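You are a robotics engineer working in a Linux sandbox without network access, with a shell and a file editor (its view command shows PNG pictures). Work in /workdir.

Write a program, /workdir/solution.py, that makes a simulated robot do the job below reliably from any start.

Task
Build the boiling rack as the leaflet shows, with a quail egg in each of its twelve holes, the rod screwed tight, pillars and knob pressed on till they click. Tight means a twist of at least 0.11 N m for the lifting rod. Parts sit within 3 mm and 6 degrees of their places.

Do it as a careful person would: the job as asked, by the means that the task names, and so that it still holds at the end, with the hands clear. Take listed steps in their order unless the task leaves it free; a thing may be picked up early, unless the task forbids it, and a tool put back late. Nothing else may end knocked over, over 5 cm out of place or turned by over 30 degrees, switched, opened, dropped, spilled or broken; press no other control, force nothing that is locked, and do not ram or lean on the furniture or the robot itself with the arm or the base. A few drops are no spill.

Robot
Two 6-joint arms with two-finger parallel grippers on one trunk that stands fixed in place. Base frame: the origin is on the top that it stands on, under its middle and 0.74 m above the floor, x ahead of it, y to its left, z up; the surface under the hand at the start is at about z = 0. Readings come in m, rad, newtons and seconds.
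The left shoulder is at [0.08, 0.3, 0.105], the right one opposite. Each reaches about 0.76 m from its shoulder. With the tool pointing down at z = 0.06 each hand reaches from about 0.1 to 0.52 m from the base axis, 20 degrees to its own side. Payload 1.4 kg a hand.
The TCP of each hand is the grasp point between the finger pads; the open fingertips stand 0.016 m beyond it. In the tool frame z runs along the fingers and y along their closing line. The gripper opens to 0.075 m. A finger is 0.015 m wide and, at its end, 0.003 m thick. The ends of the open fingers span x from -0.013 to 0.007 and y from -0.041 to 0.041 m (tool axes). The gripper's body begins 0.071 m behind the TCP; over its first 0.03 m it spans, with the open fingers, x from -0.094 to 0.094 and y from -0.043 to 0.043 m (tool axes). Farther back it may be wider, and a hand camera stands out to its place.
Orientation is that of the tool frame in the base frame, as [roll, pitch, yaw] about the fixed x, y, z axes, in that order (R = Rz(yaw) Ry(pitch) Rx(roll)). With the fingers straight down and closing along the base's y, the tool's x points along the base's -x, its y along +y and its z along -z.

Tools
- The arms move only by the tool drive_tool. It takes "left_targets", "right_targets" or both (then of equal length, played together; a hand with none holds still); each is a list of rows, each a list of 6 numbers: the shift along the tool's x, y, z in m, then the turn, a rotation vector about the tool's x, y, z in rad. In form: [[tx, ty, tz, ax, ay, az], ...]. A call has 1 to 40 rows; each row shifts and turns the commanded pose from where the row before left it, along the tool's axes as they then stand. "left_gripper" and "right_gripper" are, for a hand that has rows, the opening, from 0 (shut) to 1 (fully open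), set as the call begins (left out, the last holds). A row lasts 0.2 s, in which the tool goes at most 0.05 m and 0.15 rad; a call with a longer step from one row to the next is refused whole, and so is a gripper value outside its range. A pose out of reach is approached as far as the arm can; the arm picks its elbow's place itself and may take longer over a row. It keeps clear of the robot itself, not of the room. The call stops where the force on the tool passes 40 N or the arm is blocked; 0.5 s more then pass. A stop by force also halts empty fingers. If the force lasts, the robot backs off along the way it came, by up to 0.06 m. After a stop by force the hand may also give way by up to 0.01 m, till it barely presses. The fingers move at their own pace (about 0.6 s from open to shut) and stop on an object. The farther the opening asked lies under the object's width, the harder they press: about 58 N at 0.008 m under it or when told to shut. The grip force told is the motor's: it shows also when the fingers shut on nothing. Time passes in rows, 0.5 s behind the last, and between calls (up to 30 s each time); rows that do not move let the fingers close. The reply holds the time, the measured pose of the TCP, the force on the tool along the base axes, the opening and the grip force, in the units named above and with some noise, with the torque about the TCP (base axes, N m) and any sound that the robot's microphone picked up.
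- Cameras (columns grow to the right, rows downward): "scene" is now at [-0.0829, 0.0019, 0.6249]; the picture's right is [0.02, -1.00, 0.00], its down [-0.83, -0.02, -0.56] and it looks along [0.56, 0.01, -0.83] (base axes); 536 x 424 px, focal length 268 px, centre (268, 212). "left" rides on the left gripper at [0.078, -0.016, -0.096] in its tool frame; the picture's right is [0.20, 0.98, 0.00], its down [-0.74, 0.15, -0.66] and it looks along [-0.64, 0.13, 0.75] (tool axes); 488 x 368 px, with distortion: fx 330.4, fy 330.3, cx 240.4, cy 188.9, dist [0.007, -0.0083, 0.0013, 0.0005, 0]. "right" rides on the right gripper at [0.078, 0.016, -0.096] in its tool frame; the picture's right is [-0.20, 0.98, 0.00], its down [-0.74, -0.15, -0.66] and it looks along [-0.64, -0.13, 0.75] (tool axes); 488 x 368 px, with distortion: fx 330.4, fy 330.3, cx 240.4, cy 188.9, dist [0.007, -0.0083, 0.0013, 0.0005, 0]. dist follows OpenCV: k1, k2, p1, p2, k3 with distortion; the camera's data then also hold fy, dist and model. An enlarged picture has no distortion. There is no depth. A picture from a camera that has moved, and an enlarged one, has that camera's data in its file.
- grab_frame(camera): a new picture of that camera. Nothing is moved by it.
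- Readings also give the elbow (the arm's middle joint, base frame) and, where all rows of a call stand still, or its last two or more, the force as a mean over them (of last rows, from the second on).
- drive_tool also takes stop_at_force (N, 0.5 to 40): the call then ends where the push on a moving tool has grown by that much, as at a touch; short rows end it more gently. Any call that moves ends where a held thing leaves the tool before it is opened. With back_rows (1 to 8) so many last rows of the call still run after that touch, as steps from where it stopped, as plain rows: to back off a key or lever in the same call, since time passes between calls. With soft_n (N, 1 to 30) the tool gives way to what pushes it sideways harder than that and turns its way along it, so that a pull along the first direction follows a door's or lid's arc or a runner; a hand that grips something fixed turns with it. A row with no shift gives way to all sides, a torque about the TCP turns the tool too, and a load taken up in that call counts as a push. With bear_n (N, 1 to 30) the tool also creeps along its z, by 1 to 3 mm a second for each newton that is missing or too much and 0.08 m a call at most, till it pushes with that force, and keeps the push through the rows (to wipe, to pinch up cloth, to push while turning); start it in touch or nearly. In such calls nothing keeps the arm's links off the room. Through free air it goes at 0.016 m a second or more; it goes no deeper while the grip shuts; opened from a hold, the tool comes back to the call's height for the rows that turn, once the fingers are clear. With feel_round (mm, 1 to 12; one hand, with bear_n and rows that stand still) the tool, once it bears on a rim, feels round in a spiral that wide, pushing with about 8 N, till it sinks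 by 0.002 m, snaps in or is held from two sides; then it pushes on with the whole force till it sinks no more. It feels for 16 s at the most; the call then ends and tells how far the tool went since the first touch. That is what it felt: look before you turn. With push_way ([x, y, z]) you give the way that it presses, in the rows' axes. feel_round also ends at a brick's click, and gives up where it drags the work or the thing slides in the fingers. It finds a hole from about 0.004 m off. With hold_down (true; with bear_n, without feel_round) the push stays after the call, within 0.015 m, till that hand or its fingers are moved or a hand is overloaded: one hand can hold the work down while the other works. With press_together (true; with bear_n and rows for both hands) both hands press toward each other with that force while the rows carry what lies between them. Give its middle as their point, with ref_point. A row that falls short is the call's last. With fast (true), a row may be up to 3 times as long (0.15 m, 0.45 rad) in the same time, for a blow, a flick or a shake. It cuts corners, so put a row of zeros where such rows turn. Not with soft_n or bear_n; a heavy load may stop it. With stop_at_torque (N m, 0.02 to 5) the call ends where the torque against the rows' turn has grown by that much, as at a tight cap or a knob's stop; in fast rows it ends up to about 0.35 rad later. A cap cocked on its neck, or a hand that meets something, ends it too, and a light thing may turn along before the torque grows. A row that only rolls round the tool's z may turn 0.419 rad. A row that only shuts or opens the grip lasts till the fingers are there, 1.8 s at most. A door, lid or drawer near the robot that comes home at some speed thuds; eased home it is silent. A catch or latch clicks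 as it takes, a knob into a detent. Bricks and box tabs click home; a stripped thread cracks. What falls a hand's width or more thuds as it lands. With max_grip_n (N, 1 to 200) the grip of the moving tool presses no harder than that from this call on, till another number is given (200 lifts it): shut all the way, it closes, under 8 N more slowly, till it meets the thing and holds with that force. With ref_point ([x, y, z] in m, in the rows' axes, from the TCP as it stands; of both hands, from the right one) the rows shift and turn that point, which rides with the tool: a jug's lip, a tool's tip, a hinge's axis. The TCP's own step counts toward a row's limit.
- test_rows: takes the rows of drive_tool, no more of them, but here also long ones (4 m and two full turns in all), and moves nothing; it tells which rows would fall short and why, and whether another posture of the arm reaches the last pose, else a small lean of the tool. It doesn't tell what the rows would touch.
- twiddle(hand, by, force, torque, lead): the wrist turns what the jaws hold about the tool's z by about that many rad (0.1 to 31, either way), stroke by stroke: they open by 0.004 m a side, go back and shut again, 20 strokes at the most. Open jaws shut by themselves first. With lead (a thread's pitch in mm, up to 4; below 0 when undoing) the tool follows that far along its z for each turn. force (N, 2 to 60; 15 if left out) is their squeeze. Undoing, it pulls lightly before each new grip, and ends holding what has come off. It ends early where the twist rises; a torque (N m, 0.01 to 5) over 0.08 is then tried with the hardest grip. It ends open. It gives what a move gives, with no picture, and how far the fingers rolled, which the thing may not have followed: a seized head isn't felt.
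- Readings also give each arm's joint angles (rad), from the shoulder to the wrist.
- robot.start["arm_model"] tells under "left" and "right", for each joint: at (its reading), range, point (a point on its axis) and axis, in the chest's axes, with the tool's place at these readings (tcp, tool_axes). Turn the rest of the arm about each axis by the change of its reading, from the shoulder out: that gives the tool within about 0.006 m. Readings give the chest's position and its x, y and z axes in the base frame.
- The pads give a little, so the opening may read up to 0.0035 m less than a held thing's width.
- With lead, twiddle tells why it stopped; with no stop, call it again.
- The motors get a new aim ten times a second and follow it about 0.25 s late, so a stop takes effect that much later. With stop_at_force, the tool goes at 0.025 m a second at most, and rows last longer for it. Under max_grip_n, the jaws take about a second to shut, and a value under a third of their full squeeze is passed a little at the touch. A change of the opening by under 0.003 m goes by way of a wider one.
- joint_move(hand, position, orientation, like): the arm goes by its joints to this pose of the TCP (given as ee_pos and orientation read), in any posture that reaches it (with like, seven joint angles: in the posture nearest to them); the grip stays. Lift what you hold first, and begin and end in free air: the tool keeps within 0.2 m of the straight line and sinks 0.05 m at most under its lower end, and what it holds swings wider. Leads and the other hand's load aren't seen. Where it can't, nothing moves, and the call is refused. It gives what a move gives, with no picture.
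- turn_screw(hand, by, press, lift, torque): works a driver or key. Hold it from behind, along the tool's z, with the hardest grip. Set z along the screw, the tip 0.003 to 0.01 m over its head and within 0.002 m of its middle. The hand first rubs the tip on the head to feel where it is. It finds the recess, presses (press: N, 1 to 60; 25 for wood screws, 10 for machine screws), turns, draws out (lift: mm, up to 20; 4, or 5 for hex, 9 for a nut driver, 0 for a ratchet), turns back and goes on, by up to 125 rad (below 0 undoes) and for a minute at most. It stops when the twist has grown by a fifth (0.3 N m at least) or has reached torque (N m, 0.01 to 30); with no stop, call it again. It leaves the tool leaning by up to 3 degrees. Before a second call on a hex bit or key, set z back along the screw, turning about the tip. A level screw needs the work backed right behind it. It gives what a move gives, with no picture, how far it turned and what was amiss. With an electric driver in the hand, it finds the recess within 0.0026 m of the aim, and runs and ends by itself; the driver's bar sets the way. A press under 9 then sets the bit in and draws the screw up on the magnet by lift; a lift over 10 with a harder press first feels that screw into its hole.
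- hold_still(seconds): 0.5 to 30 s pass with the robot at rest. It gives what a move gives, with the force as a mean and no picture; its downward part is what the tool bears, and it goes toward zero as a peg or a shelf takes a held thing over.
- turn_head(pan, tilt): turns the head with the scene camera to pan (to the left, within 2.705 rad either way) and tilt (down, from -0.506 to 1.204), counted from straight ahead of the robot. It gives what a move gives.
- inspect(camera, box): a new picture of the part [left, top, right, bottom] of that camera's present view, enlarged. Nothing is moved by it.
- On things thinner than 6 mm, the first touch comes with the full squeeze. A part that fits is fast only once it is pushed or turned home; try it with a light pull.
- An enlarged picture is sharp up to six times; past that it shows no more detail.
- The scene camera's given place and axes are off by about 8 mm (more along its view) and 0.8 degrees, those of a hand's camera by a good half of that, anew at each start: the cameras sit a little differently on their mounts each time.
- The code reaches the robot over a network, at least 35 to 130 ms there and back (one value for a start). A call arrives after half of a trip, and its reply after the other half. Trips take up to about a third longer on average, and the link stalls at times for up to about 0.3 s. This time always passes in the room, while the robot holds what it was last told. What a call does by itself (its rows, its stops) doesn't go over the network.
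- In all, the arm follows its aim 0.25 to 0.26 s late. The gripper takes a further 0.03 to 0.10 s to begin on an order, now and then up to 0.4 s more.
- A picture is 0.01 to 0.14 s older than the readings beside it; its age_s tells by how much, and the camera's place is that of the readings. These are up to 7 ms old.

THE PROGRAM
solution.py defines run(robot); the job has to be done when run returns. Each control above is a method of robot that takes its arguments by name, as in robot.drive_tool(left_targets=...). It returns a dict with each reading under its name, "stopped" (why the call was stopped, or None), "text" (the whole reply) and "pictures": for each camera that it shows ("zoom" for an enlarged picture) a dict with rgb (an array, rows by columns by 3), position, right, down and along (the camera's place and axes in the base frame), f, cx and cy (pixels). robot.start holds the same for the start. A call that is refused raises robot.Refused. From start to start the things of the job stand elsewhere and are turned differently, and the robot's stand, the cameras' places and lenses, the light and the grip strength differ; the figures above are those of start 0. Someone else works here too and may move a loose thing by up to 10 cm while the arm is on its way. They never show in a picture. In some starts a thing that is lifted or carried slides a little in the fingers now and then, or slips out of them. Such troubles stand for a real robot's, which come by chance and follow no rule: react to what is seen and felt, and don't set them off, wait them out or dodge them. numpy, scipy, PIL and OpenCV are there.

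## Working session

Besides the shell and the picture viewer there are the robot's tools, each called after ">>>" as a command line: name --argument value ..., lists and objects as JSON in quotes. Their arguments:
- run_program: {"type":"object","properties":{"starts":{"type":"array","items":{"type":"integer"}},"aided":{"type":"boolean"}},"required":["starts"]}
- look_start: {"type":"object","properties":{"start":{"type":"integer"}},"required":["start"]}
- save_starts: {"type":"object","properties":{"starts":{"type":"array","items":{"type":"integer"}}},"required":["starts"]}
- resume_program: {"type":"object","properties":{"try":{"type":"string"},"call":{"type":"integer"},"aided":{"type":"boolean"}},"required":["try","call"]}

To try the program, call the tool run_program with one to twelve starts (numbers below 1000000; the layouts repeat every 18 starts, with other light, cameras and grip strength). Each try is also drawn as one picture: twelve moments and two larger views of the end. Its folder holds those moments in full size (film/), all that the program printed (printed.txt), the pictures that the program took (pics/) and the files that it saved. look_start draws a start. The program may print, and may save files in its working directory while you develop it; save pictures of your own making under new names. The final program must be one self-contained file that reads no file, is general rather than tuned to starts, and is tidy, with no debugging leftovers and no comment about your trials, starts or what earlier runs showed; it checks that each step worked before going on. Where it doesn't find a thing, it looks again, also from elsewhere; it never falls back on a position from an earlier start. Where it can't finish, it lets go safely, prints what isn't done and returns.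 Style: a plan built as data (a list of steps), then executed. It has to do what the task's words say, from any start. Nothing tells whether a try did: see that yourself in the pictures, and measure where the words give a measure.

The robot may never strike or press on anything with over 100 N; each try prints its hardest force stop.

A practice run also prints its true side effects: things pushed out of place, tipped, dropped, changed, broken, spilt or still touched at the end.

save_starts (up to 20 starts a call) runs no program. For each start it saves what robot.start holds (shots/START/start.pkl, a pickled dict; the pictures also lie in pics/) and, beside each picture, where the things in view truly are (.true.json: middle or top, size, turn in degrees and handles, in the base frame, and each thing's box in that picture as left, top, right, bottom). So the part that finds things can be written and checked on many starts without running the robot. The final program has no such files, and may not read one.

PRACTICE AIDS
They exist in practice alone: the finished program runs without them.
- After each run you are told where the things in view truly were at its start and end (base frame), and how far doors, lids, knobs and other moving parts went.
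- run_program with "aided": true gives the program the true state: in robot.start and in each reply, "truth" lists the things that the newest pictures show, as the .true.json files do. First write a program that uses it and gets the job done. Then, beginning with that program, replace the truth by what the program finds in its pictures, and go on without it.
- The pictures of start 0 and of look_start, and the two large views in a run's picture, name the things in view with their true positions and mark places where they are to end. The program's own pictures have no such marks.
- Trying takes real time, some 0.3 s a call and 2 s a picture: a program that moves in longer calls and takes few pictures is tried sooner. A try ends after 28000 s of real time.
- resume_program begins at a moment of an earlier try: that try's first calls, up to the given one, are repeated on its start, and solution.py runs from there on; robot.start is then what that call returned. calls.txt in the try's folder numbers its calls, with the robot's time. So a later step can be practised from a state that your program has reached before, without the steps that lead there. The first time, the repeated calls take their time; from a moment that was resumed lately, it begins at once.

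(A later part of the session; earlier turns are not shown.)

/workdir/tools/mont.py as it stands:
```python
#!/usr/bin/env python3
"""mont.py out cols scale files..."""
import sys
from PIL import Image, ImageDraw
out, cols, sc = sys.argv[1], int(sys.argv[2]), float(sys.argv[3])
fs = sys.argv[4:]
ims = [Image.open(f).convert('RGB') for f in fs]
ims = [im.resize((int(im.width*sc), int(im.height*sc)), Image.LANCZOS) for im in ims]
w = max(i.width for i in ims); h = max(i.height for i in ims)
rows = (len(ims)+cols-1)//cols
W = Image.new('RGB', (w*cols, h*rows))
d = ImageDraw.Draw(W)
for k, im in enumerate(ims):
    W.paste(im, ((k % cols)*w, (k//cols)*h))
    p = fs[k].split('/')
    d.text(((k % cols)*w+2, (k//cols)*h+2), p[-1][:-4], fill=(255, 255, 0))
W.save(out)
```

```bash
cd /workdir; ls runs/005_start6/pics | head -60 | tr '\n' ' '; python3 tools/mont.py /tmp/m.png 4 0.7 $(ls runs/005_start6/pics/*.png | sed -n '4,15p'); cat /tmp/o1.txt
```

```text
000_left.json 000_left.png 000_right.json 000_right.png 000_scene.json 000_scene.png 002_scene.json 002_scene.png 003_zoom.json 003_zoom.png 007_right.json 007_right.png 008_left.json 008_left.png 009_zoom.json 009_zoom.png 010_zoom.json 010_zoom.png 012_right.json 012_right.png 013_left.json 013_left.png 014_zoom.json 014_zoom.png 015_zoom.json 015_zoom.png 018_right.json 018_right.png 019_left.json 019_left.png 020_zoom.json 020_zoom.png 021_zoom.json 021_zoom.png 023_right.json 023_right.png 024_left.json 024_left.png 025_zoom.json 025_zoom.png 026_zoom.json 026_zoom.png 028_right.json 028_right.png 029_left.json 029_left.png 031_zoom.json 031_zoom.png 032_zoom.json 032_zoom.png 034_right.json 034_right.png 035_left.json 035_left.png 036_zoom.json 036_zoom.png 037_zoom.json 037_zoom.png 040_right.json 040_right.png 
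```

View /tmp/m.png

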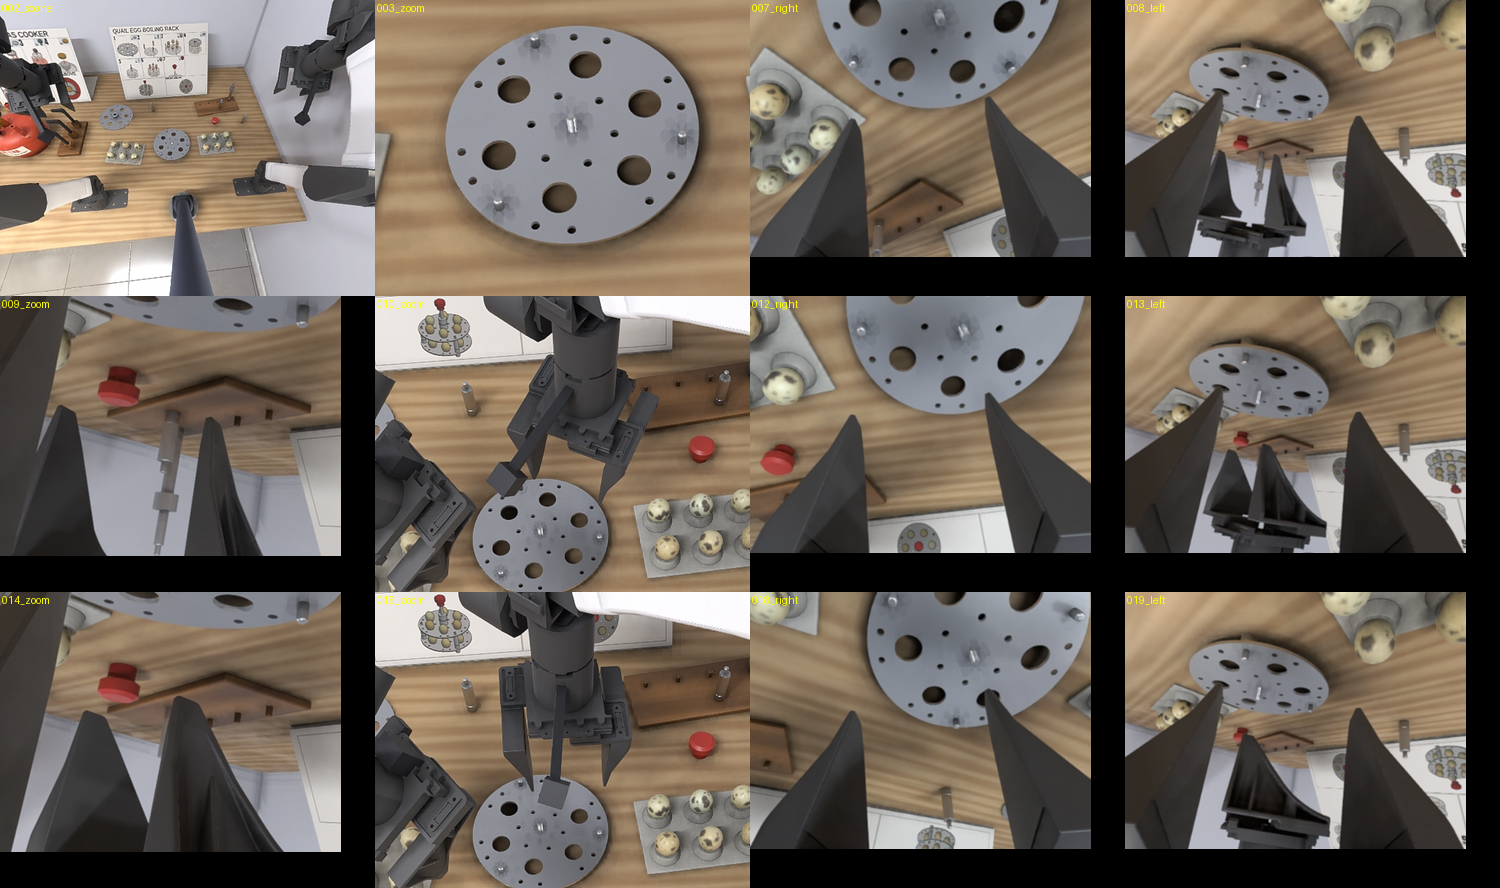

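```bash
cd /workdir; wc -l src/*; cat src/30*; cat /tmp/o1.txt | tail -20; pgrep -af python | head
```

```text
   97 src/10_geometry.py
  150 src/20_shapes.py
  322 src/30_vision.py
  266 src/40_arm.py
  333 src/50_room.py
  119 src/60_moves.py
  483 src/70_hands.py
  135 src/80_steps.py
 1905 total
# ---------------------------------------------------------------- pictures

class View:
    """A picture, and the pose T of its camera in the room."""

    def __init__(self, camera, picture, T=None):
        self.camera, self.picture, self.rgb = camera, picture, picture["rgb"]
        self.size = np.array(self.rgb.shape[1::-1])
        self.focal = np.array([picture["f"], picture.get("fy", picture["f"])])
        self.centre = np.array([picture["cx"], picture["cy"]]) - 0.5
        self.distortion = picture.get("dist", [0] * 5)
        self.told = pose(picture["position"], rotvec(np.c_[picture["right"], picture["down"], picture["along"]]))
        self.T = self.told if T is None else T

    @property
    def eye(self):
        return self.T[:3, 3]

    def project(self, points):
        local = (np.asarray(points) - self.eye) @ self.T[:3, :3]
        x, y = np.moveaxis(np.clip(local[..., :2] / np.maximum(local[..., 2:], 1e-3), -1.5, 1.5), -1, 0)
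        k1, k2, p1, p2, k3 = self.distortion
        r2 = x * x + y * y
        gain = 1 + r2 * (k1 + r2 * (k2 + r2 * k3))
        bent = [x * gain + 2 * p1 * x * y + p2 * (r2 + 2 * x * x), y * gain + p1 * (r2 + 2 * y * y) + 2 * p2 * x * y]
        return np.stack(bent, -1) * self.focal + self.centre

    def on_level(self, pixels, z):
        """Where the rays of these pixels meet the level plane at height z."""
        flat = (np.asarray(pixels) - self.centre) / self.focal
        rays = np.concatenate([flat, np.ones_like(flat[..., :1])], -1) @ self.T[:3, :3].T
        return self.eye + rays * (z - self.eye[2]) / np.minimum(rays[..., 2:], -1e-3)

    def ground(self):
        """For each pixel, its place on the table."""
        return self.on_level(np.moveaxis(np.indices(self.size[::-1])[::-1], 0, -1), 0.0)

    def shows(self, pixels, border=3):
        return np.all((pixels > border) & (pixels < self.size - 1 - border), -1)

    def scale(self, point):
        """Pixels a metre at this point."""
        return self.focal[0] / max((point - self.eye) @ self.T[:3, 2], 1e-3)

    def reduced(self, factor):
        """This view with fewer pixels."""
        factor = min(factor, 1)
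        scaled = {key: self.picture[key] * factor for key in ("f", "fy", "cx", "cy") if key in self.picture}
        rgb = cv2.resize(self.rgb, None, fx=factor, fy=factor, interpolation=cv2.INTER_AREA)
        return View(self.camera, {**self.picture, **scaled, "rgb": rgb}, self.T)

    @cached_property
    def smooth(self):
        return cv2.GaussianBlur(self.rgb.astype(np.float32), (0, 0), 0.7)

    @cached_property
    def blueness(self):
        return (self.smooth[..., 2] + 2) / (self.smooth[..., 0] + 4)

    @cached_property
    def wood_blueness(self):
        wood = (self.blueness < 0.72) & (self.smooth[..., 0] > 50) & (self.smooth[..., 0] < 245)
        return float(np.median(self.blueness[wood])) if wood.sum() > 500 else 0.48

    @cached_property
    def wood(self):
        red, green = self.smooth[..., 0], self.smooth[..., 1]
        plain = (self.blueness < self.wood_blueness + 0.14) & (green > 0.5 * red) & (red > 35)
        return (plain | (red > 245) & (green > 170) & (self.blueness < 0.85)).astype(np.float32)

    @cached_property
    def greyness(self):
        """Near zero on wood in any light, high on metal."""
        return self.smooth[..., 2] - self.wood_blueness * self.smooth[..., 0]

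    @cached_property
    def edge_maps(self):
        """For eight directions: how clearly each pixel lies on a sharp edge across that direction."""
        fine = np.log(self.smooth + 25)
        fine -= cv2.GaussianBlur(fine, (0, 0), 2.5)
        gx, gy = cv2.Sobel(fine, -1, 1, 0) / 8, cv2.Sobel(fine, -1, 0, 1) / 8
        across = np.array([norm(gx * np.float32(np.cos(a)) + gy * np.float32(np.sin(a)), axis=-1)
                           for a in around(16)[:8]])
        lengthwise = np.roll(across, 4, 0)
        return (across - lengthwise) / (across + lengthwise + 0.02)


def grab(robot, camera, T=None):
    return View(camera, robot.grab_frame(camera=camera)["pictures"][camera], T)


def zoom(robot, view, corner, size):
    """A new, enlarged picture of a part of the view."""
    box = np.round(np.r_[corner, corner + size]).astype(int).tolist()
    return View(view.camera, robot.inspect(camera=view.camera, box=box)["pictures"]["zoom"], view.T)


def enlarge(robot, view, point, radius):
    """A new, enlarged picture of what lies within radius of point."""
    size = view.size * np.clip(2 * radius * view.scale(point) / view.size[1], 1 / 6, 0.95)
    return zoom(robot, view, np.clip(view.project(point) - size / 2, 0, view.size - size), size)


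def sample(image, pixels):
    pixels = np.asarray(pixels, np.float32)
    grid = pixels.reshape(-1, pixels.shape[-2], 2)
    found = cv2.remap(image, grid[..., 0], grid[..., 1], cv2.INTER_CUBIC, borderMode=cv2.BORDER_REPLICATE)
    return found.reshape(pixels.shape[:-1] + image.shape[2:])


class Outline:
    """The edges of a shape that a view shows, given things that may hide them."""

    def __init__(self, view, shape, T, covers=(), spacing=3):
        self.view, self.shape = view, shape
        points, ways = shape.edges(apply(inv(T), view.eye), max(spacing / view.scale(T[:3, 3]), 0.5 * MM))
        seen = view.shows(view.project(apply(T, points)))
        lines = sight_lines(apply(T, points), view.eye, 2 * MM, 110) if covers else None
        for cover in covers:
            seen[seen] &= ~cover(lines[seen]).any(1)
        self.points, self.ways = points[seen], ways[seen]

    def pixels(self, T):
        return self.view.project(apply(T, self.points))

    def normals(self, T):
        way = unit(self.view.project(apply(T, self.points + 1e-4 * self.ways)) - self.pixels(T))
        return np.c_[-way[:, 1], way[:, 0]]

    def directions(self, T):
        return np.round(heading(self.normals(T).T) / np.pi * 8).astype(int) % 8

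    def score(self, T, shifts):
        """How well the picture's edges agree with each point of the outline, for each of these shifts of the shape."""
        middle = apply(T, self.points.mean(0))
        offsets = self.view.project(middle + shifts) - self.view.project(middle)
        at = np.clip(np.round(self.pixels(T) + offsets[:, None]).astype(int), 0, self.view.size - 1)
        return self.view.edge_maps[self.directions(T), at[..., 1], at[..., 0]]

    def search(self, T, reach):
        """The picture's edge next to each point: its pixel, the normal and a weight."""
        pixels, normals = self.pixels(T), self.normals(T)
        steps = np.arange(-reach - 1, reach + 1.01, 0.5)
        line = pixels[:, None] + steps[:, None] * normals[:, None]
        if isinstance(self.shape, Plate):
            profile = sample(self.view.greyness, line)
            slope = (profile[:, 2:] - profile[:, :-2]) / 8
        else:
            aside = (normals[:, ::-1] * [1, -1])[:, None]
            profile = sum(sample(self.view.smooth, line + k * aside) for k in (-1, 0, 1)) / 3
            slope = norm(profile[:, 2:] - profile[:, :-2], axis=-1) / np.clip(np.median(profile) / 14, 3, 8)
        steps = steps[2:-2]
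        before, here, after = slope[:, :-2], slope[:, 1:-1], slope[:, 2:]
        peaks = np.where((here >= before) & (here >= after) & (here > 0.25), here, 0)
        best = np.arange(len(pixels)), np.argmax(np.sqrt(peaks) * (1 - 0.6 * (steps / reach) ** 2), 1)
        bend = np.minimum(before[best] - 2 * here[best] + after[best], -1e-6)
        offset = steps[best[1]] + 0.25 * np.clip((before[best] - after[best]) / bend, -1, 1)
        return pixels + normals * offset[:, None], normals, np.minimum(peaks[best], 1)


class Fit:
    """Lays a shape's edges on those of one or more views.

    slack gives how far the pose may lie from the expected one: three shifts and three turns, in the
    room's axes. T is the fitted pose, share the part of the edges that was found, count their number.
    """

    def __init__(self, views, shape, T, slack, covers=(), reach=2 * MM, expected=None):
        self.T, self.share, self.count = T, 0.0, 0
        self.outlines = [o for o in (Outline(v, shape, T, covers) for v in views) if len(o.points) > 8]
        if not self.outlines:
            return
        expected = T if expected is None else expected
        prior = np.r_[1 / np.maximum(slack, 1e-6) ** 2, 30]
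        swell = 0.0
        for part in (1, 0.7, 0.45, 0.25, 0, 0):
            reaches = [max(2, round(part * reach * o.view.scale(self.T[:3, 3]))) for o in self.outlines]
            found = [o.search(self.T, r) for o, r in zip(self.outlines, reaches)]
            targets, normals, strength = (np.concatenate(each) for each in zip(*found))
            width = np.repeat(reaches, [len(o.points) for o in self.outlines]) / 4
            for _ in range(4):
                error = np.sum((targets - self.pixels(self.T)) * normals, 1) - swell
                slopes = np.c_[self.slopes(normals), np.full(len(error), float(isinstance(shape, Plate)))]
                weight = strength / (1 + (error / width) ** 2) ** 2
                self.information = slopes.T @ (slopes * weight[:, None]) + np.diag(prior)
                pull = slopes.T @ (weight * error) - prior * np.r_[between(expected, self.T), swell]
                step = np.linalg.solve(self.information, pull)
                self.T, swell = moved(self.T, step[:3], step[3:6]), swell + step[6]
        self.matched = (strength > 0) & (abs(error) < 0.8)
        self.count, self.share = int(self.matched.sum()), float(self.matched.mean())

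    def pixels(self, T):
        return np.vstack([outline.pixels(T) for outline in self.outlines])

    def agreement(self):
        return float(np.mean([outline.score(self.T, np.zeros((1, 3))).mean() for outline in self.outlines] or [0]))

    @cached_property
    def merit(self):
        return self.share + self.agreement()

    def merit_across(self):
        """The merit of the edges that run across the shape's axis. A bar or a border has none to match them."""
        outline = self.outlines[0]
        merits = self.matched + outline.score(self.T, np.zeros((1, 3)))[0]
        return np.average(merits, weights=(abs(outline.ways[:, 2]) < 0.5) + 1e-6)

    def slopes(self, normals):
        here = self.pixels(self.T)
        return np.transpose([np.sum((self.pixels(moved(self.T, d[:3], d[3:])) - here) * normals, 1) / 1e-5
                             for d in np.eye(6) * 1e-5])


def slack(across=0.0, up=0.0, tip=0.0, spin=0.0):
    return np.array([across, across, up, tip, tip, spin])


def ticks(span, step):
    return np.arange(-round(span / step), round(span / step) + 1) * step


def grid(span, step, first=(1, 0, 0), second=(0, 1, 0)):
    return ticks(span, step)[None, :, None] * np.array(first) + ticks(span, step)[:, None, None] * np.array(second)


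def locate(view, shape, T, span, give, covers=()):
    """Fits a shape that lies within span of the pose T, from coarse to fine. give is the fit's slack."""
    coarse = view.reduced(2200 / view.scale(T[:3, 3]))
    outline, guess = Outline(coarse, shape, T, covers, 2), T
    if len(outline.points) > 8:
        shifts = grid(span, 0.5 * MM, *(view.T[:3, :2].T if give[2] else np.eye(3)[:2])).reshape(-1, 3)
        middle = apply(T, UP * shape.height / 2)
        starts = [(turned_about(middle, spin) @ T, depth * unit(middle - view.eye))
                  for spin in ticks(give[5], 0.043) for depth in ticks(give[2], 3.5 * MM)]
        start, shift = divmod(np.argmax([outline.score(moved(*each), shifts).mean(1) for each in starts]), len(shifts))
        T, depth = starts[start]
        guess = moved(T, depth + shifts[shift])
    fits = []
    for fit in (Fit([coarse], shape, guess, give, covers, 1.3 * MM), Fit([view], shape, T, give, covers, 1 * MM)):
        for _ in range(2):
            fit = Fit([view], shape, fit.T, give, covers, 0.5 * MM, expected=moved(T, fit.T[:3, 3] - T[:3, 3]))
            fits.append(fit)
    return max(fits, key=lambda fit: fit.share)


def plate_guesses(view, T, span, scales=(1.0,), count=1):
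    """Poses within span of T, in its plane, at which the view shows a disc with six egg holes."""
    cell, half = 2 * MM, 50
    plan = sample(np.sqrt(np.maximum(view.greyness, 0) + 10), view.project(apply(T, grid(span + half * cell, cell))))

    def band(image):
        return cv2.GaussianBlur(image, (0, 0), 1) - cv2.GaussianBlur(image, (0, 0), 4)

    plan, found = band(plan), []
    for scale in scales:
        for angle in np.arange(-30, 30, 5) * DEG:
            cells = apply(pose(turn=-UP * angle), grid(half * cell, cell)) / scale
            metal = (norm(cells, axis=-1) < Plate.radius) & (norm(cells[:, :, None] - EGG_HOLES, axis=-1).min(-1) > 10.5 * MM)
            match = cv2.matchTemplate(plan, band(metal.astype(np.float32)), cv2.TM_CCORR_NORMED)
            for _ in range(count):
                _, value, _, at = cv2.minMaxLoc(match)
                cv2.circle(match, at, half, 0, -1)
                guess = T @ pose([*(np.array(at) - len(match) // 2) * cell, 0], UP * angle)
                guess[:3, 3] = view.eye + (guess[:3, 3] - view.eye) / scale
                found.append((value, guess))
    return distinct(found, 0.1)[:count]


def locate_plate(view, shape, T, span, covers):
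    """Fits a plate that lies within span of the pose T."""
    if span > 10 * MM:
        T = plate_guesses(view, T, span, (0.9, 0.95, 1, 1.05, 1.1))[0]
        T = Fit([view], shape, T, slack(0.03, 0.03, 0.12, 0.12), covers, 6 * MM).T
    fits, give = [], slack(0.01, 0.01, 0.04, 0.05)
    for shift in sorted(grid(8 * MM, 4 * MM, *view.T[:3, :2].T).reshape(-1, 3), key=norm)[:21]:
        guess = Fit([view], shape, moved(T, shift), give, covers, 5 * MM).T
        fits.append(Fit([view], shape, guess, give, covers, 1.5 * MM))
        if fits[-1].share > 0.7:
            break
    return max(fits, key=lambda fit: fit.share)


def distinct(scored, gap):
    """Of (score, pose) pairs, the poses from the best down that keep this gap from every better one."""
    kept = []
    for _, T in sorted(scored, key=lambda pair: -pair[0]):
        if all(norm(T[:3, 3] - other[:3, 3]) > gap for other in kept):
            kept.append(T)
    return kept


class Speckles:
    """The pattern on an egg's shell, which shows how the egg has turned since."""

    def __init__(self, view, T):
        self.pivot = UP * 0.54 * EGG.height
        flat = grid(0.8, 0.05).reshape(-1, 3)
        flat = flat[norm(flat, axis=1) < 0.8]
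        sight = along([0, 0, 0], unit(apply(inv(T), view.eye) - self.pivot))
        self.points = EGG.surface(apply(sight, flat + np.outer(np.sqrt(1 - norm(flat, axis=1) ** 2), UP)))
        self.shades = unit(sample(self.pattern(view, T), view.project(apply(T, self.points))))

    @staticmethod
    def pattern(view, T):
        millimetre = view.scale(T[:3, 3]) * MM
        mask = np.zeros(view.rgb.shape[:2], np.float32)
        cv2.fillConvexPoly(mask, cv2.convexHull(Outline(view, EGG, T).pixels(T).astype(np.int32)), 1)
        mask = cv2.erode(mask, np.ones((5, 5)))
        fine, coarse = (cv2.GaussianBlur(np.log(view.smooth[..., 1] + 10) * mask, (0, 0), width * millimetre)
                        / (cv2.GaussianBlur(mask, (0, 0), width * millimetre) + 1e-6) for width in (0.35, 1.2))
        return np.tanh((fine - coarse) / 0.04) * mask

    def match(self, view, T):
        """The pose T, turned till the pattern agrees best with the view, and how well it agrees."""
        pattern, pivot = self.pattern(view, T), apply(T, self.pivot)
        for span, step in [(20, 4), (3, 1), (0.6, 0.3)]:
            turns = Rotation.from_rotvec(np.stack(np.meshgrid(*[ticks(span, step) * DEG] * 3), -1).reshape(-1, 3))
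            spokes = (apply(T, self.points) - pivot) @ turns.inv().as_matrix()
            agreement = unit(sample(pattern, view.project(pivot + spokes))) @ self.shades
            T = pose(pivot, turns[np.argmax(agreement)].as_rotvec()) @ pose(-pivot) @ T
        return T, agreement.max()
```

```bash
cd /workdir; kill 11990; cat src/40* src/60*
```

```text
# ---------------------------------------------------------------- the arms

JOINTS = [0, 1, 3, 4, 5, 6]
PARKED = np.array([-0.2, -0.45, 1.6, 1.4, 1.57, 0.0])
LOOKOUTS = [PARKED + [swing, 0, 0, -0.5, 0, 0] for swing in (0.6, 1.2)]
FRICTION = np.array([3, 8, 7, 4, 6, 4]) * 1e-3  # how far each joint stays short of its aim
SHIVER = np.array([ring(r, 2.1 * k, 1.2 * r * (-1) ** k) for k, r in enumerate(np.linspace(3 * MM, 0.6 * MM, 7))])
FULL_OPENING = 75 * MM
WRIST, MOTOR_RADIUS = np.array([-44, 0, -165]) * MM, 42 * MM
HAND_CORNERS = np.array([[x, side * y, z] for side in (-1, 1) for x, y, z in [
    (6, 25, 16), (-38, 35, -20), (-97, 45, -55), (-90, 45, -95), (8, 45, -65), (-80, 25, -170), (45, 25, -105),
    (100, 35, -92), (110, 30, -115)]]) * MM
FINGERTIP = np.array([6.0, 0.0, 15.5]) * MM  # the corner that the hand's camera sees


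def tool_pose(point, yaw, lean, pinch=(0, 0, 0)):
    """The tool with its camera facing along yaw, its fingers leaning that way, and pinch (tool frame) at point."""
    return pose(point, UP * yaw) @ pose(turn=[0, np.pi - lean, 0]) @ pose(-np.asarray(pinch, float))


class Arm:
    """One arm: its kinematics with the errors found by calibration, its camera and its moves."""

    def __init__(self, robot, name):
        self.robot, self.name, self.side = robot, name, 1 if name == "left" else -1
        model, chest = robot.start["arm_model"][name], np.array(robot.start["chest position"])
        self.home, self.limits = np.array(model["at"])[JOINTS], np.array(model["range"])[JOINTS]
        self.limits[2, 0] = 0.55  # a straighter elbow doesn't hold steady
        self.points, self.axes = np.array(model["point"])[JOINTS] + chest, unit(np.array(model["axis"])[JOINTS])
        self.home_tool = pose(model["tcp"] + chest, rotvec(np.transpose(model["tool_axes"])))
        self.offsets, self.sag, self.shift, self.tip = np.zeros(6), np.zeros(6), np.zeros(3), np.zeros(3)
        self.reply, self.aim, self.opening = robot.start, self.home.copy(), FULL_OPENING
        self.mount = inv(self.told_pose()) @ self.lens().told
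        self.load, self.clicked, self.darts, self.calibrated = None, False, 0, False

    def read(self, what):
        return np.array(self.reply[f"{self.name}_{what}"])

    @property
    def joints(self):
        return self.read("joint angles")[JOINTS]

    @property
    def width(self):
        return float(self.read("width"))

    def told_pose(self):
        return pose(self.read("ee_pos"), Rotation.from_euler("xyz", self.read("orientation")).as_rotvec())

    def chain(self, q):
        """The tool's pose and the Jacobian of an arm without errors."""
        R, t, axes, points = np.eye(3), np.zeros(3), np.empty((6, 3)), np.empty((6, 3))
        for i, (axis, point) in enumerate(zip(self.axes, self.points)):
            axes[i], points[i] = R @ axis, R @ point + t
            R = R @ rot(axis * (q[i] - self.home[i]))
            t = points[i] - R @ point
        T = np.eye(4)
        T[:3, :3], T[:3, 3] = R, t
        T = T @ self.home_tool
        return T, np.vstack([np.cross(axes, T[:3, 3] - points).T, axes.T])

    def bend(self, q):
        """How far the hand's weight bends each joint."""
        T, J = self.chain(q)
        return -self.sag * (J[2] + np.cross(J[3:].T, T[:3, :3] @ [-0.04, 0, -0.11])[:, 2])

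    def pose_at(self, q):
        q = q + self.offsets
        T = self.chain(q + self.bend(q))[0]
        return moved(T, self.shift + T[:3, :3] @ self.tip)

    @property
    def T(self):
        return self.pose_at(self.joints)

    def jacobian(self, point):
        """How the joints shift and turn this point of the tool frame."""
        T, J = self.chain(self.joints + self.offsets)
        J[:3] += np.cross(J[3:].T, T[:3, :3] @ point).T
        return J

    def bearings(self, T):
        """Roughly how far the arm has to swing, and the hand to roll, for the tool pose T."""
        swing = heading(apply(T, WRIST) - self.points[0])
        return swing, wrapped(heading(T[:, 1]) - np.pi / 2 - swing)

    def solve(self, goal, margin=0.05):
        """The joint readings that put the tool at goal, or None if it is out of reach."""
        goal = moved(goal, -self.shift - goal[:3, :3] @ self.tip)
        swing, roll = self.bearings(goal)
        q = np.array([swing * self.axes[0, 2], 0.4, 1.5, 1.0, np.pi / 2, roll * np.sign(self.axes[5, 2])])
        for _ in range(16):
            T, J = self.chain(q)
            error = between(T, goal)
            if norm(error) < 2e-5:
                q = q - self.offsets - self.bend(q)
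                return q if self.leeway(q) > margin else None
            step = J.T @ np.linalg.solve(J @ J.T + 1e-6 * np.eye(6), error)
            q = q + step * min(1, 0.6 / abs(step).max())
        return None

    def leeway(self, q):
        """The angle left before a joint meets its end."""
        both = np.array([q, q + self.offsets])
        return min((both - self.limits[:, 0]).min(), (self.limits[:, 1] - both).min())

    def leaning(self, T, angle):
        """T with the fingers leaning farther outward by this angle."""
        return moved(T, turn=unit(np.cross(T[:3, 3] - self.points[0], UP)) * angle)

    def solve_leaning(self, goal):
        """Like solve, but the tool may lean outward as far as it takes."""
        options = (self.solve(self.leaning(goal, lean * DEG), 0.02) for lean in range(0, 50, 4))
        return next((q for q in options if q is not None), None)

    def reach(self, point):
        return norm((point - self.points[0])[:2])

    def motor(self, T):
        """The middle of the wrist's motor for the tool pose T."""
        wrist = apply(T, WRIST)
        return wrist + 0.05 * unit(np.cross(np.cross(wrist - self.points[0], UP), T[:3, 2]))

    def hull(self, T):
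        """The outermost points of the hand and its wrist for the tool pose T."""
        return np.vstack([apply(T, HAND_CORNERS), self.motor(T) + ring(MOTOR_RADIUS, around(8))])

    def cloud(self):
        """Points on the hand and the arm."""
        bones = np.linspace([apply(self.T, WRIST), self.points[1]], self.read("elbow"), 6).reshape(-1, 3)
        return np.vstack([self.hull(self.T)] + [bones + 0.045 * way for way in [*np.eye(3), *-np.eye(3)]])

    def cover(self):
        """A test for points that lie in the hand."""
        into_tool, width = inv(self.T), self.width

        def inside(points):
            local = apply(into_tool, points)
            near = (norm(local, axis=-1) < 0.25) & (local[..., 0] < 0.01) & (local[..., 2] < 0.02)
            near[near] = hand_distance(local[near], width, self.side) < 1 * MM
            return near
        return inside

    def drive(self, path, stride=0.045, opening=None, **options):
        """Moves through these joint aims, with at least one row for each. Tells whether it got through."""
        rows, aim = [], self.aim
        for q in path:
            count = 1
            while True:
                poses = [self.chain(step)[0] for step in np.linspace(aim, q, count + 1)]
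                steps = np.array([between(np.eye(4), inv(a) @ b) for a, b in zip(poses, poses[1:])])
                excess = max(norm(steps[:, :3], axis=1).max() / stride, norm(steps[:, 3:], axis=1).max() / 0.145)
                if excess <= 1:
                    break
                count = max(count + 1, int(count * excess))
            rows, aim = rows + steps.tolist(), np.array(q, float)
        if opening is not None:
            self.opening = float(np.clip(opening, 0, FULL_OPENING))
            options[f"{self.name}_gripper"] = self.opening / FULL_OPENING
        for first in range(0, len(rows), 40):
            self.reply = self.robot.drive_tool(**{f"{self.name}_targets": rows[first:first + 40]}, **options)
            self.clicked |= any(sound in str(self.reply.get("heard")) for sound in ("snap", "click"))
            if self.reply["stopped"] or "out of reach" in self.reply["text"]:
                self.aim = self.joints
                return False
        self.aim = aim
        return True

    def relax(self):
        """Ends all pushing."""
        self.drive([self.joints])

    def rest(self, rows=1, **options):
        self.drive([self.aim] * rows, **options)

    def line(self, goal, start=None):
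        """Joint aims along the straight line to goal."""
        start = self.pose_at(self.aim) if start is None else start
        change = between(start, goal)
        count = int(max(norm(change[:3]) / 0.015, norm(change[3:]) / 0.14)) + 1
        path = [self.solve(moved(start, *np.split(change * part, 2)), 0.005) for part in np.arange(1, count + 1) / count]
        if any(q is None for q in path):
            raise Trouble(f"the {self.name} hand can't reach along its way")
        return path

    @property
    def slop(self):
        """How far the aim must lie under the tool before it sinks."""
        return abs(self.chain(self.joints)[1][2]) @ FRICTION

    @property
    def lag(self):
        """How far the aim lies under the tool."""
        return (self.T - self.pose_at(self.aim))[2, 3]

    def glide(self, goal, stride=0.012, **options):
        """Goes straight to goal, aiming as much beyond it as the joints will trail. What is left over is learnt."""
        path = self.line(goal, self.T)
        if self.drive(path + FRICTION * np.tanh((path[-1] - self.joints) / (2 * FRICTION)), stride, **options):
            self.aim += 0.6 * np.clip(self.joints - path[-1], -1.5 * FRICTION, 1.5 * FRICTION)

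    def step(self, shift, detours=(), **options):
        """Shifts the aim, by way of these offsets from its new place."""
        goal = moved(self.pose_at(self.aim), shift)
        return self.drive([self.line(moved(goal, d), goal)[-1] for d in [*detours, np.zeros(3)]], 0.012, **options)

    def nudge(self, shift):
        """A fine shift. To break the joints' friction, the aim darts past its place or circles in on it."""
        self.darts = 0 if norm(shift[:2]) > 1.6 * MM or self.darts > 2 else self.darts + 1
        if self.darts:
            self.step(0.7 * shift, [2 * MM * unit(shift)])
        else:
            goal = moved(self.T, shift)
            self.drive([self.line(moved(goal, d), goal)[-1] for d in [*SHIVER, np.zeros(3)]])
            self.aim += 0.6 * (self.joints - self.aim)  # the robot's own aim drifts; here it shows

    def lens(self, T=None):
        """A view that tells how the hand's camera projects from the pose T."""
        return View(self.name, self.robot.start["pictures"][self.name], T)

    def look(self, point=None, radius=0.0):
        """A picture from the hand's camera; with a point, an enlarged one of its surroundings."""
        if point is None:
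            return grab(self.robot, self.name, self.T @ self.mount)
        return enlarge(self.robot, self.lens(self.T @ self.mount), point, radius)

    def calibrate(self, sightings, pictures):
        """Fits the arm's errors to (joint readings, true camera pose) pairs. Returns the misfit of each."""
        self.mount = moved(self.mount, FINGERTIP - [0, 0.75 * MM * self.side, 0] - self.fingertips(pictures))
        mount = self.mount
        spread = np.r_[[0.05] * 6, [1e-4, 0.03, 0.05, 0.08, 0.08, 1e-4], [0.015] * 3, [0.01] * 3, [0.002] * 3]
        usual = np.r_[np.zeros(9), 0.1, 0.1, np.zeros(10)]
        play = np.array([2.2, 0.9, 0.9, 1.0, 1.6, 1.3]) * 1e-3
        whiten = []
        for q, _ in sightings:
            J = self.chain(q)[1] * play
            whiten.append(inv(np.linalg.cholesky(J @ J.T + np.diag(np.repeat([0.4 * MM, 0.08 * DEG], 3) ** 2))))

        def misfit(scaled):
            self.offsets, self.sag, self.shift, turn, self.tip = np.split(usual + scaled * spread, [6, 12, 15, 18])
            self.mount = pose(FINGERTIP, turn) @ pose(-FINGERTIP) @ mount
            return np.array([W @ between(self.pose_at(q), camera @ inv(self.mount))
                             for W, (q, camera) in zip(whiten, sightings)])

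        best = least_squares(lambda x: np.r_[misfit(x).ravel(), x], np.zeros(21), loss="soft_l1", f_scale=2.5).x
        return norm(misfit(best), axis=1)

    def fingertips(self, views):
        """Where the open fingers' tips show in the tool frame. The median of the views blurs all else away."""
        view = self.lens(self.mount)
        image = np.percentile([v.smooth[..., 0] for v in views], 60, axis=0).astype(np.float32)
        spread = np.outer([-1, 1], [0, FULL_OPENING / 2 + 1 * MM, 0])
        tips = []
        for expected in view.project(FINGERTIP + spread):
            pixels = expected + grid(55, 0.25, (1, 0), (0, 1))
            patch = sample(image, pixels)
            dark = patch < (np.percentile(patch, 1) + np.percentile(patch, 55)) / 2
            _, labels = cv2.connectedComponents(dark.astype(np.uint8))
            finger = pixels[labels == np.bincount(labels[-1][dark[-1]]).argmax()]
            outward = unit(np.diff(view.project(FINGERTIP + spread), axis=0)[0])[::-1] * [1, -1]
            extent = finger @ outward
            end = finger[extent > extent.max() - 2.5].mean(0)
            tips.append(end + outward * (extent.max() - end @ outward))
        return least_squares(lambda tip: (view.project(tip + spread) - tips).ravel(), FINGERTIP).x


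# ---------------------------------------------------------------- getting about

def clearance(arm, T, width, cloud):
    """How near the hand at T and its wrist's motor come to the cloud's points, the table or the robot's posts."""
    near, motor = cloud[norm(cloud - T[:3, 3], axis=1) < 0.24], arm.motor(T)
    points = np.vstack([POSTS[:, :3], near])
    gaps = np.minimum(hand_distance(apply(inv(T), points), width, arm.side), norm(points - motor, axis=1) - MOTOR_RADIUS)
    gaps[:len(POSTS)] -= POSTS[:, 3]
    heights = apply(T, HAND_CORNERS[HAND_CORNERS[:, 2] < 0])[:, 2]
    return np.r_[gaps, heights, motor[2] - MOTOR_RADIUS].min()


def travel(room, arm, q, opening=None):
    """Takes the arm to these joint readings by the shortest way that clears everything."""
    cloud = np.vstack([room.obstacles(but=[arm.load])] + [other.cloud() for other in room.arms if other is not arm])
    tree = cKDTree(cloud)
    carried = apply(arm.load.local, arm.load.shape.cloud) if arm.load else np.zeros((1, 3))
    width = max(arm.width, opening or 0)

    def trouble_at(joints):
        T = arm.pose_at(joints)
        outline = np.vstack([arm.hull(T), apply(T, carried[::15])])
        gap = min(clearance(arm, T, width, cloud), tree.query(apply(T, carried))[0].min(), outline[:, 2].min() - 0.017)
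        return gap, room.risk(outline), T[:3, 3]

    def via(joints, height, reach):
        T = arm.pose_at(joints)
        inward = (arm.points[0] - T[:3, 3]) * [1, 1, 0] * max(1 - reach / arm.reach(T[:3, 3]), 0)
        return arm.solve_leaning(moved(T, inward + UP * max(height - T[2, 3], 0)))

    ends, options = [trouble_at(arm.aim), trouble_at(q)], []
    for height, reach in [(0, 1)] + [(h, r) for h in (0.1, 0.14, 0.18, 0.22, 0.27) for r in (1, 0.4, 0.32)]:
        path = [via(arm.aim, height, 1), via(arm.aim, height, reach), via(q, height, reach), via(q, height, 1)]
        path = [arm.aim] + [p for p in path if p is not None] + [q]
        path = [a for a, b in zip(path, path[1:]) if abs(a - b).max() > 0.01] + [q]
        tight, astray = 0.0, 0.0
        for a, b in zip(path, path[1:]):
            for joints in np.linspace(a, b, int(abs(a - b).max() / 0.06) + 2)[1:]:
                gap, risk, at = trouble_at(joints)
                wanted = min(0.025, *(end_gap + 0.15 * norm((at - end_at)[:2]) for end_gap, _, end_at in ends))
                allowed = max(0.0, *(end_risk - 20 * norm((at - end_at)[:2]) for _, end_risk, end_at in ends))
                tight, astray = max(tight, (wanted - gap) / 0.003), astray + 0.35 * max(risk - allowed, 0)
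        options.append((tight + astray, path))
        if tight + astray < 0.7:
            break
    cost, path = min(options, key=lambda option: option[0])
    dbg("travel", arm.name, "option", len(options), "cost", cost) if cost > 0.7 else None
    if not arm.drive(path[1:] or path, opening=opening):
        raise Trouble(f"the {arm.name} arm was stopped on its way")


def park(room, arm):
    if abs(arm.aim - PARKED).max() > 0.05:
        travel(room, arm, PARKED)


def sight_plate(room, arm, plate, view, rough=False):
    """Sets the pose of the hand camera's view right by the plate's holes. Tells whether it could."""
    fit = locate_plate(view, plate.shape, plate.T, 0.07 if rough else 8 * MM, room.covers(plate.middle, but=[plate]))
    dbg("sight", plate.shape.name, "share", fit.share, fit.count, between(plate.T, fit.T) * [1e3, 1e3, 1e3, 57.3, 57.3, 57.3]) if rough or fit.share < 0.8 else None
    if fit.share < 0.55 or fit.count < 40:
        return False
    view.T = plate.T @ inv(fit.T) @ view.T
    return True


def viewpoints(room, arm, count):
    """Postures, as unlike each other as may be, in which the hand's camera sees a plate from a safe height."""
    cloud, chance, found = room.obstacles(), np.random.default_rng(0), []
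    for plate in [room.base, room.base, room.tier] * 250:
        yaw = heading(plate.middle - arm.points[0]) + chance.uniform(-1.6, 1.6)
        T = tool_pose([0, 0, 0], yaw, chance.uniform(-0.1, 0.6)) @ pose(turn=[chance.uniform(-0.3, 0.3), 0, 0])
        ahead = np.array([chance.uniform(-0.2, 0.2), chance.uniform(-0.25, -0.15), 1]) * chance.uniform(0.2, 0.3)
        T = moved(T, plate.middle - apply(T @ arm.mount, ahead))
        if T[2, 3] > 0.085 and room.risk(arm.hull(T)) < 0.3 and clearance(arm, T, FULL_OPENING, cloud) > 0.05:
            q = arm.solve(T, 0.1)
            found += [] if q is None else [(q, plate)]
    chosen = found[:1]
    while len(chosen) < min(count, len(found)):
        chosen.append(max(found, key=lambda f: min(norm((f[0] - c[0]) * [2, 2, 1.5, 1, 2, 0.6]) for c in chosen)))
    dbg("viewpoints", arm.name, len(found))
    return sorted(chosen, key=lambda c: c[0][5])


def calibrate(room, arm):
    """Finds the arm's errors from where its camera truly is, by the plates, in several postures."""
    sightings, views = [], []
    for q, plate in viewpoints(room, arm, 10):
        travel(room, arm, q, FULL_OPENING)
        arm.rest()
        views.append(arm.look())
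        if sight_plate(room, arm, plate, views[-1], rough=True):
            sightings.append((arm.joints, views[-1].T))
    park(room, arm)
    for plate in (room.base, room.tier):
        if norm(between(plate.T, room.see_plate(plate)) * [1, 1, 0, 0, 0, 0.1]) > 2 * MM:
            raise Trouble(f"the {plate.shape.name} has been moved")
    while len(sightings) >= 6:
        misfit = arm.calibrate(sightings, views)
        dbg("calibrated", arm.name, "misfit", misfit, "off", arm.offsets / DEG, "sag", arm.sag, "shift", arm.shift / MM, "mount", arm.mount[:3, 3] / MM)
        arm.calibrated = misfit.max() < 8
        if arm.calibrated:
            return
        del sightings[np.argmax(misfit)]
    raise Trouble(f"the {arm.name} hand's camera doesn't find the plates")


def look_elsewhere(room):
    """While parts are missing: swings an arm over the table, which bares what it hid and lends its camera."""
    for arm in room.arms[::-1]:
        for posture in LOOKOUTS:
            if room.missing():
                travel(room, arm, posture)
                arm.rest()
                room.survey()
            if room.missing() and arm.calibrated:
                room.search(arm.look())
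        park(room, arm)
```

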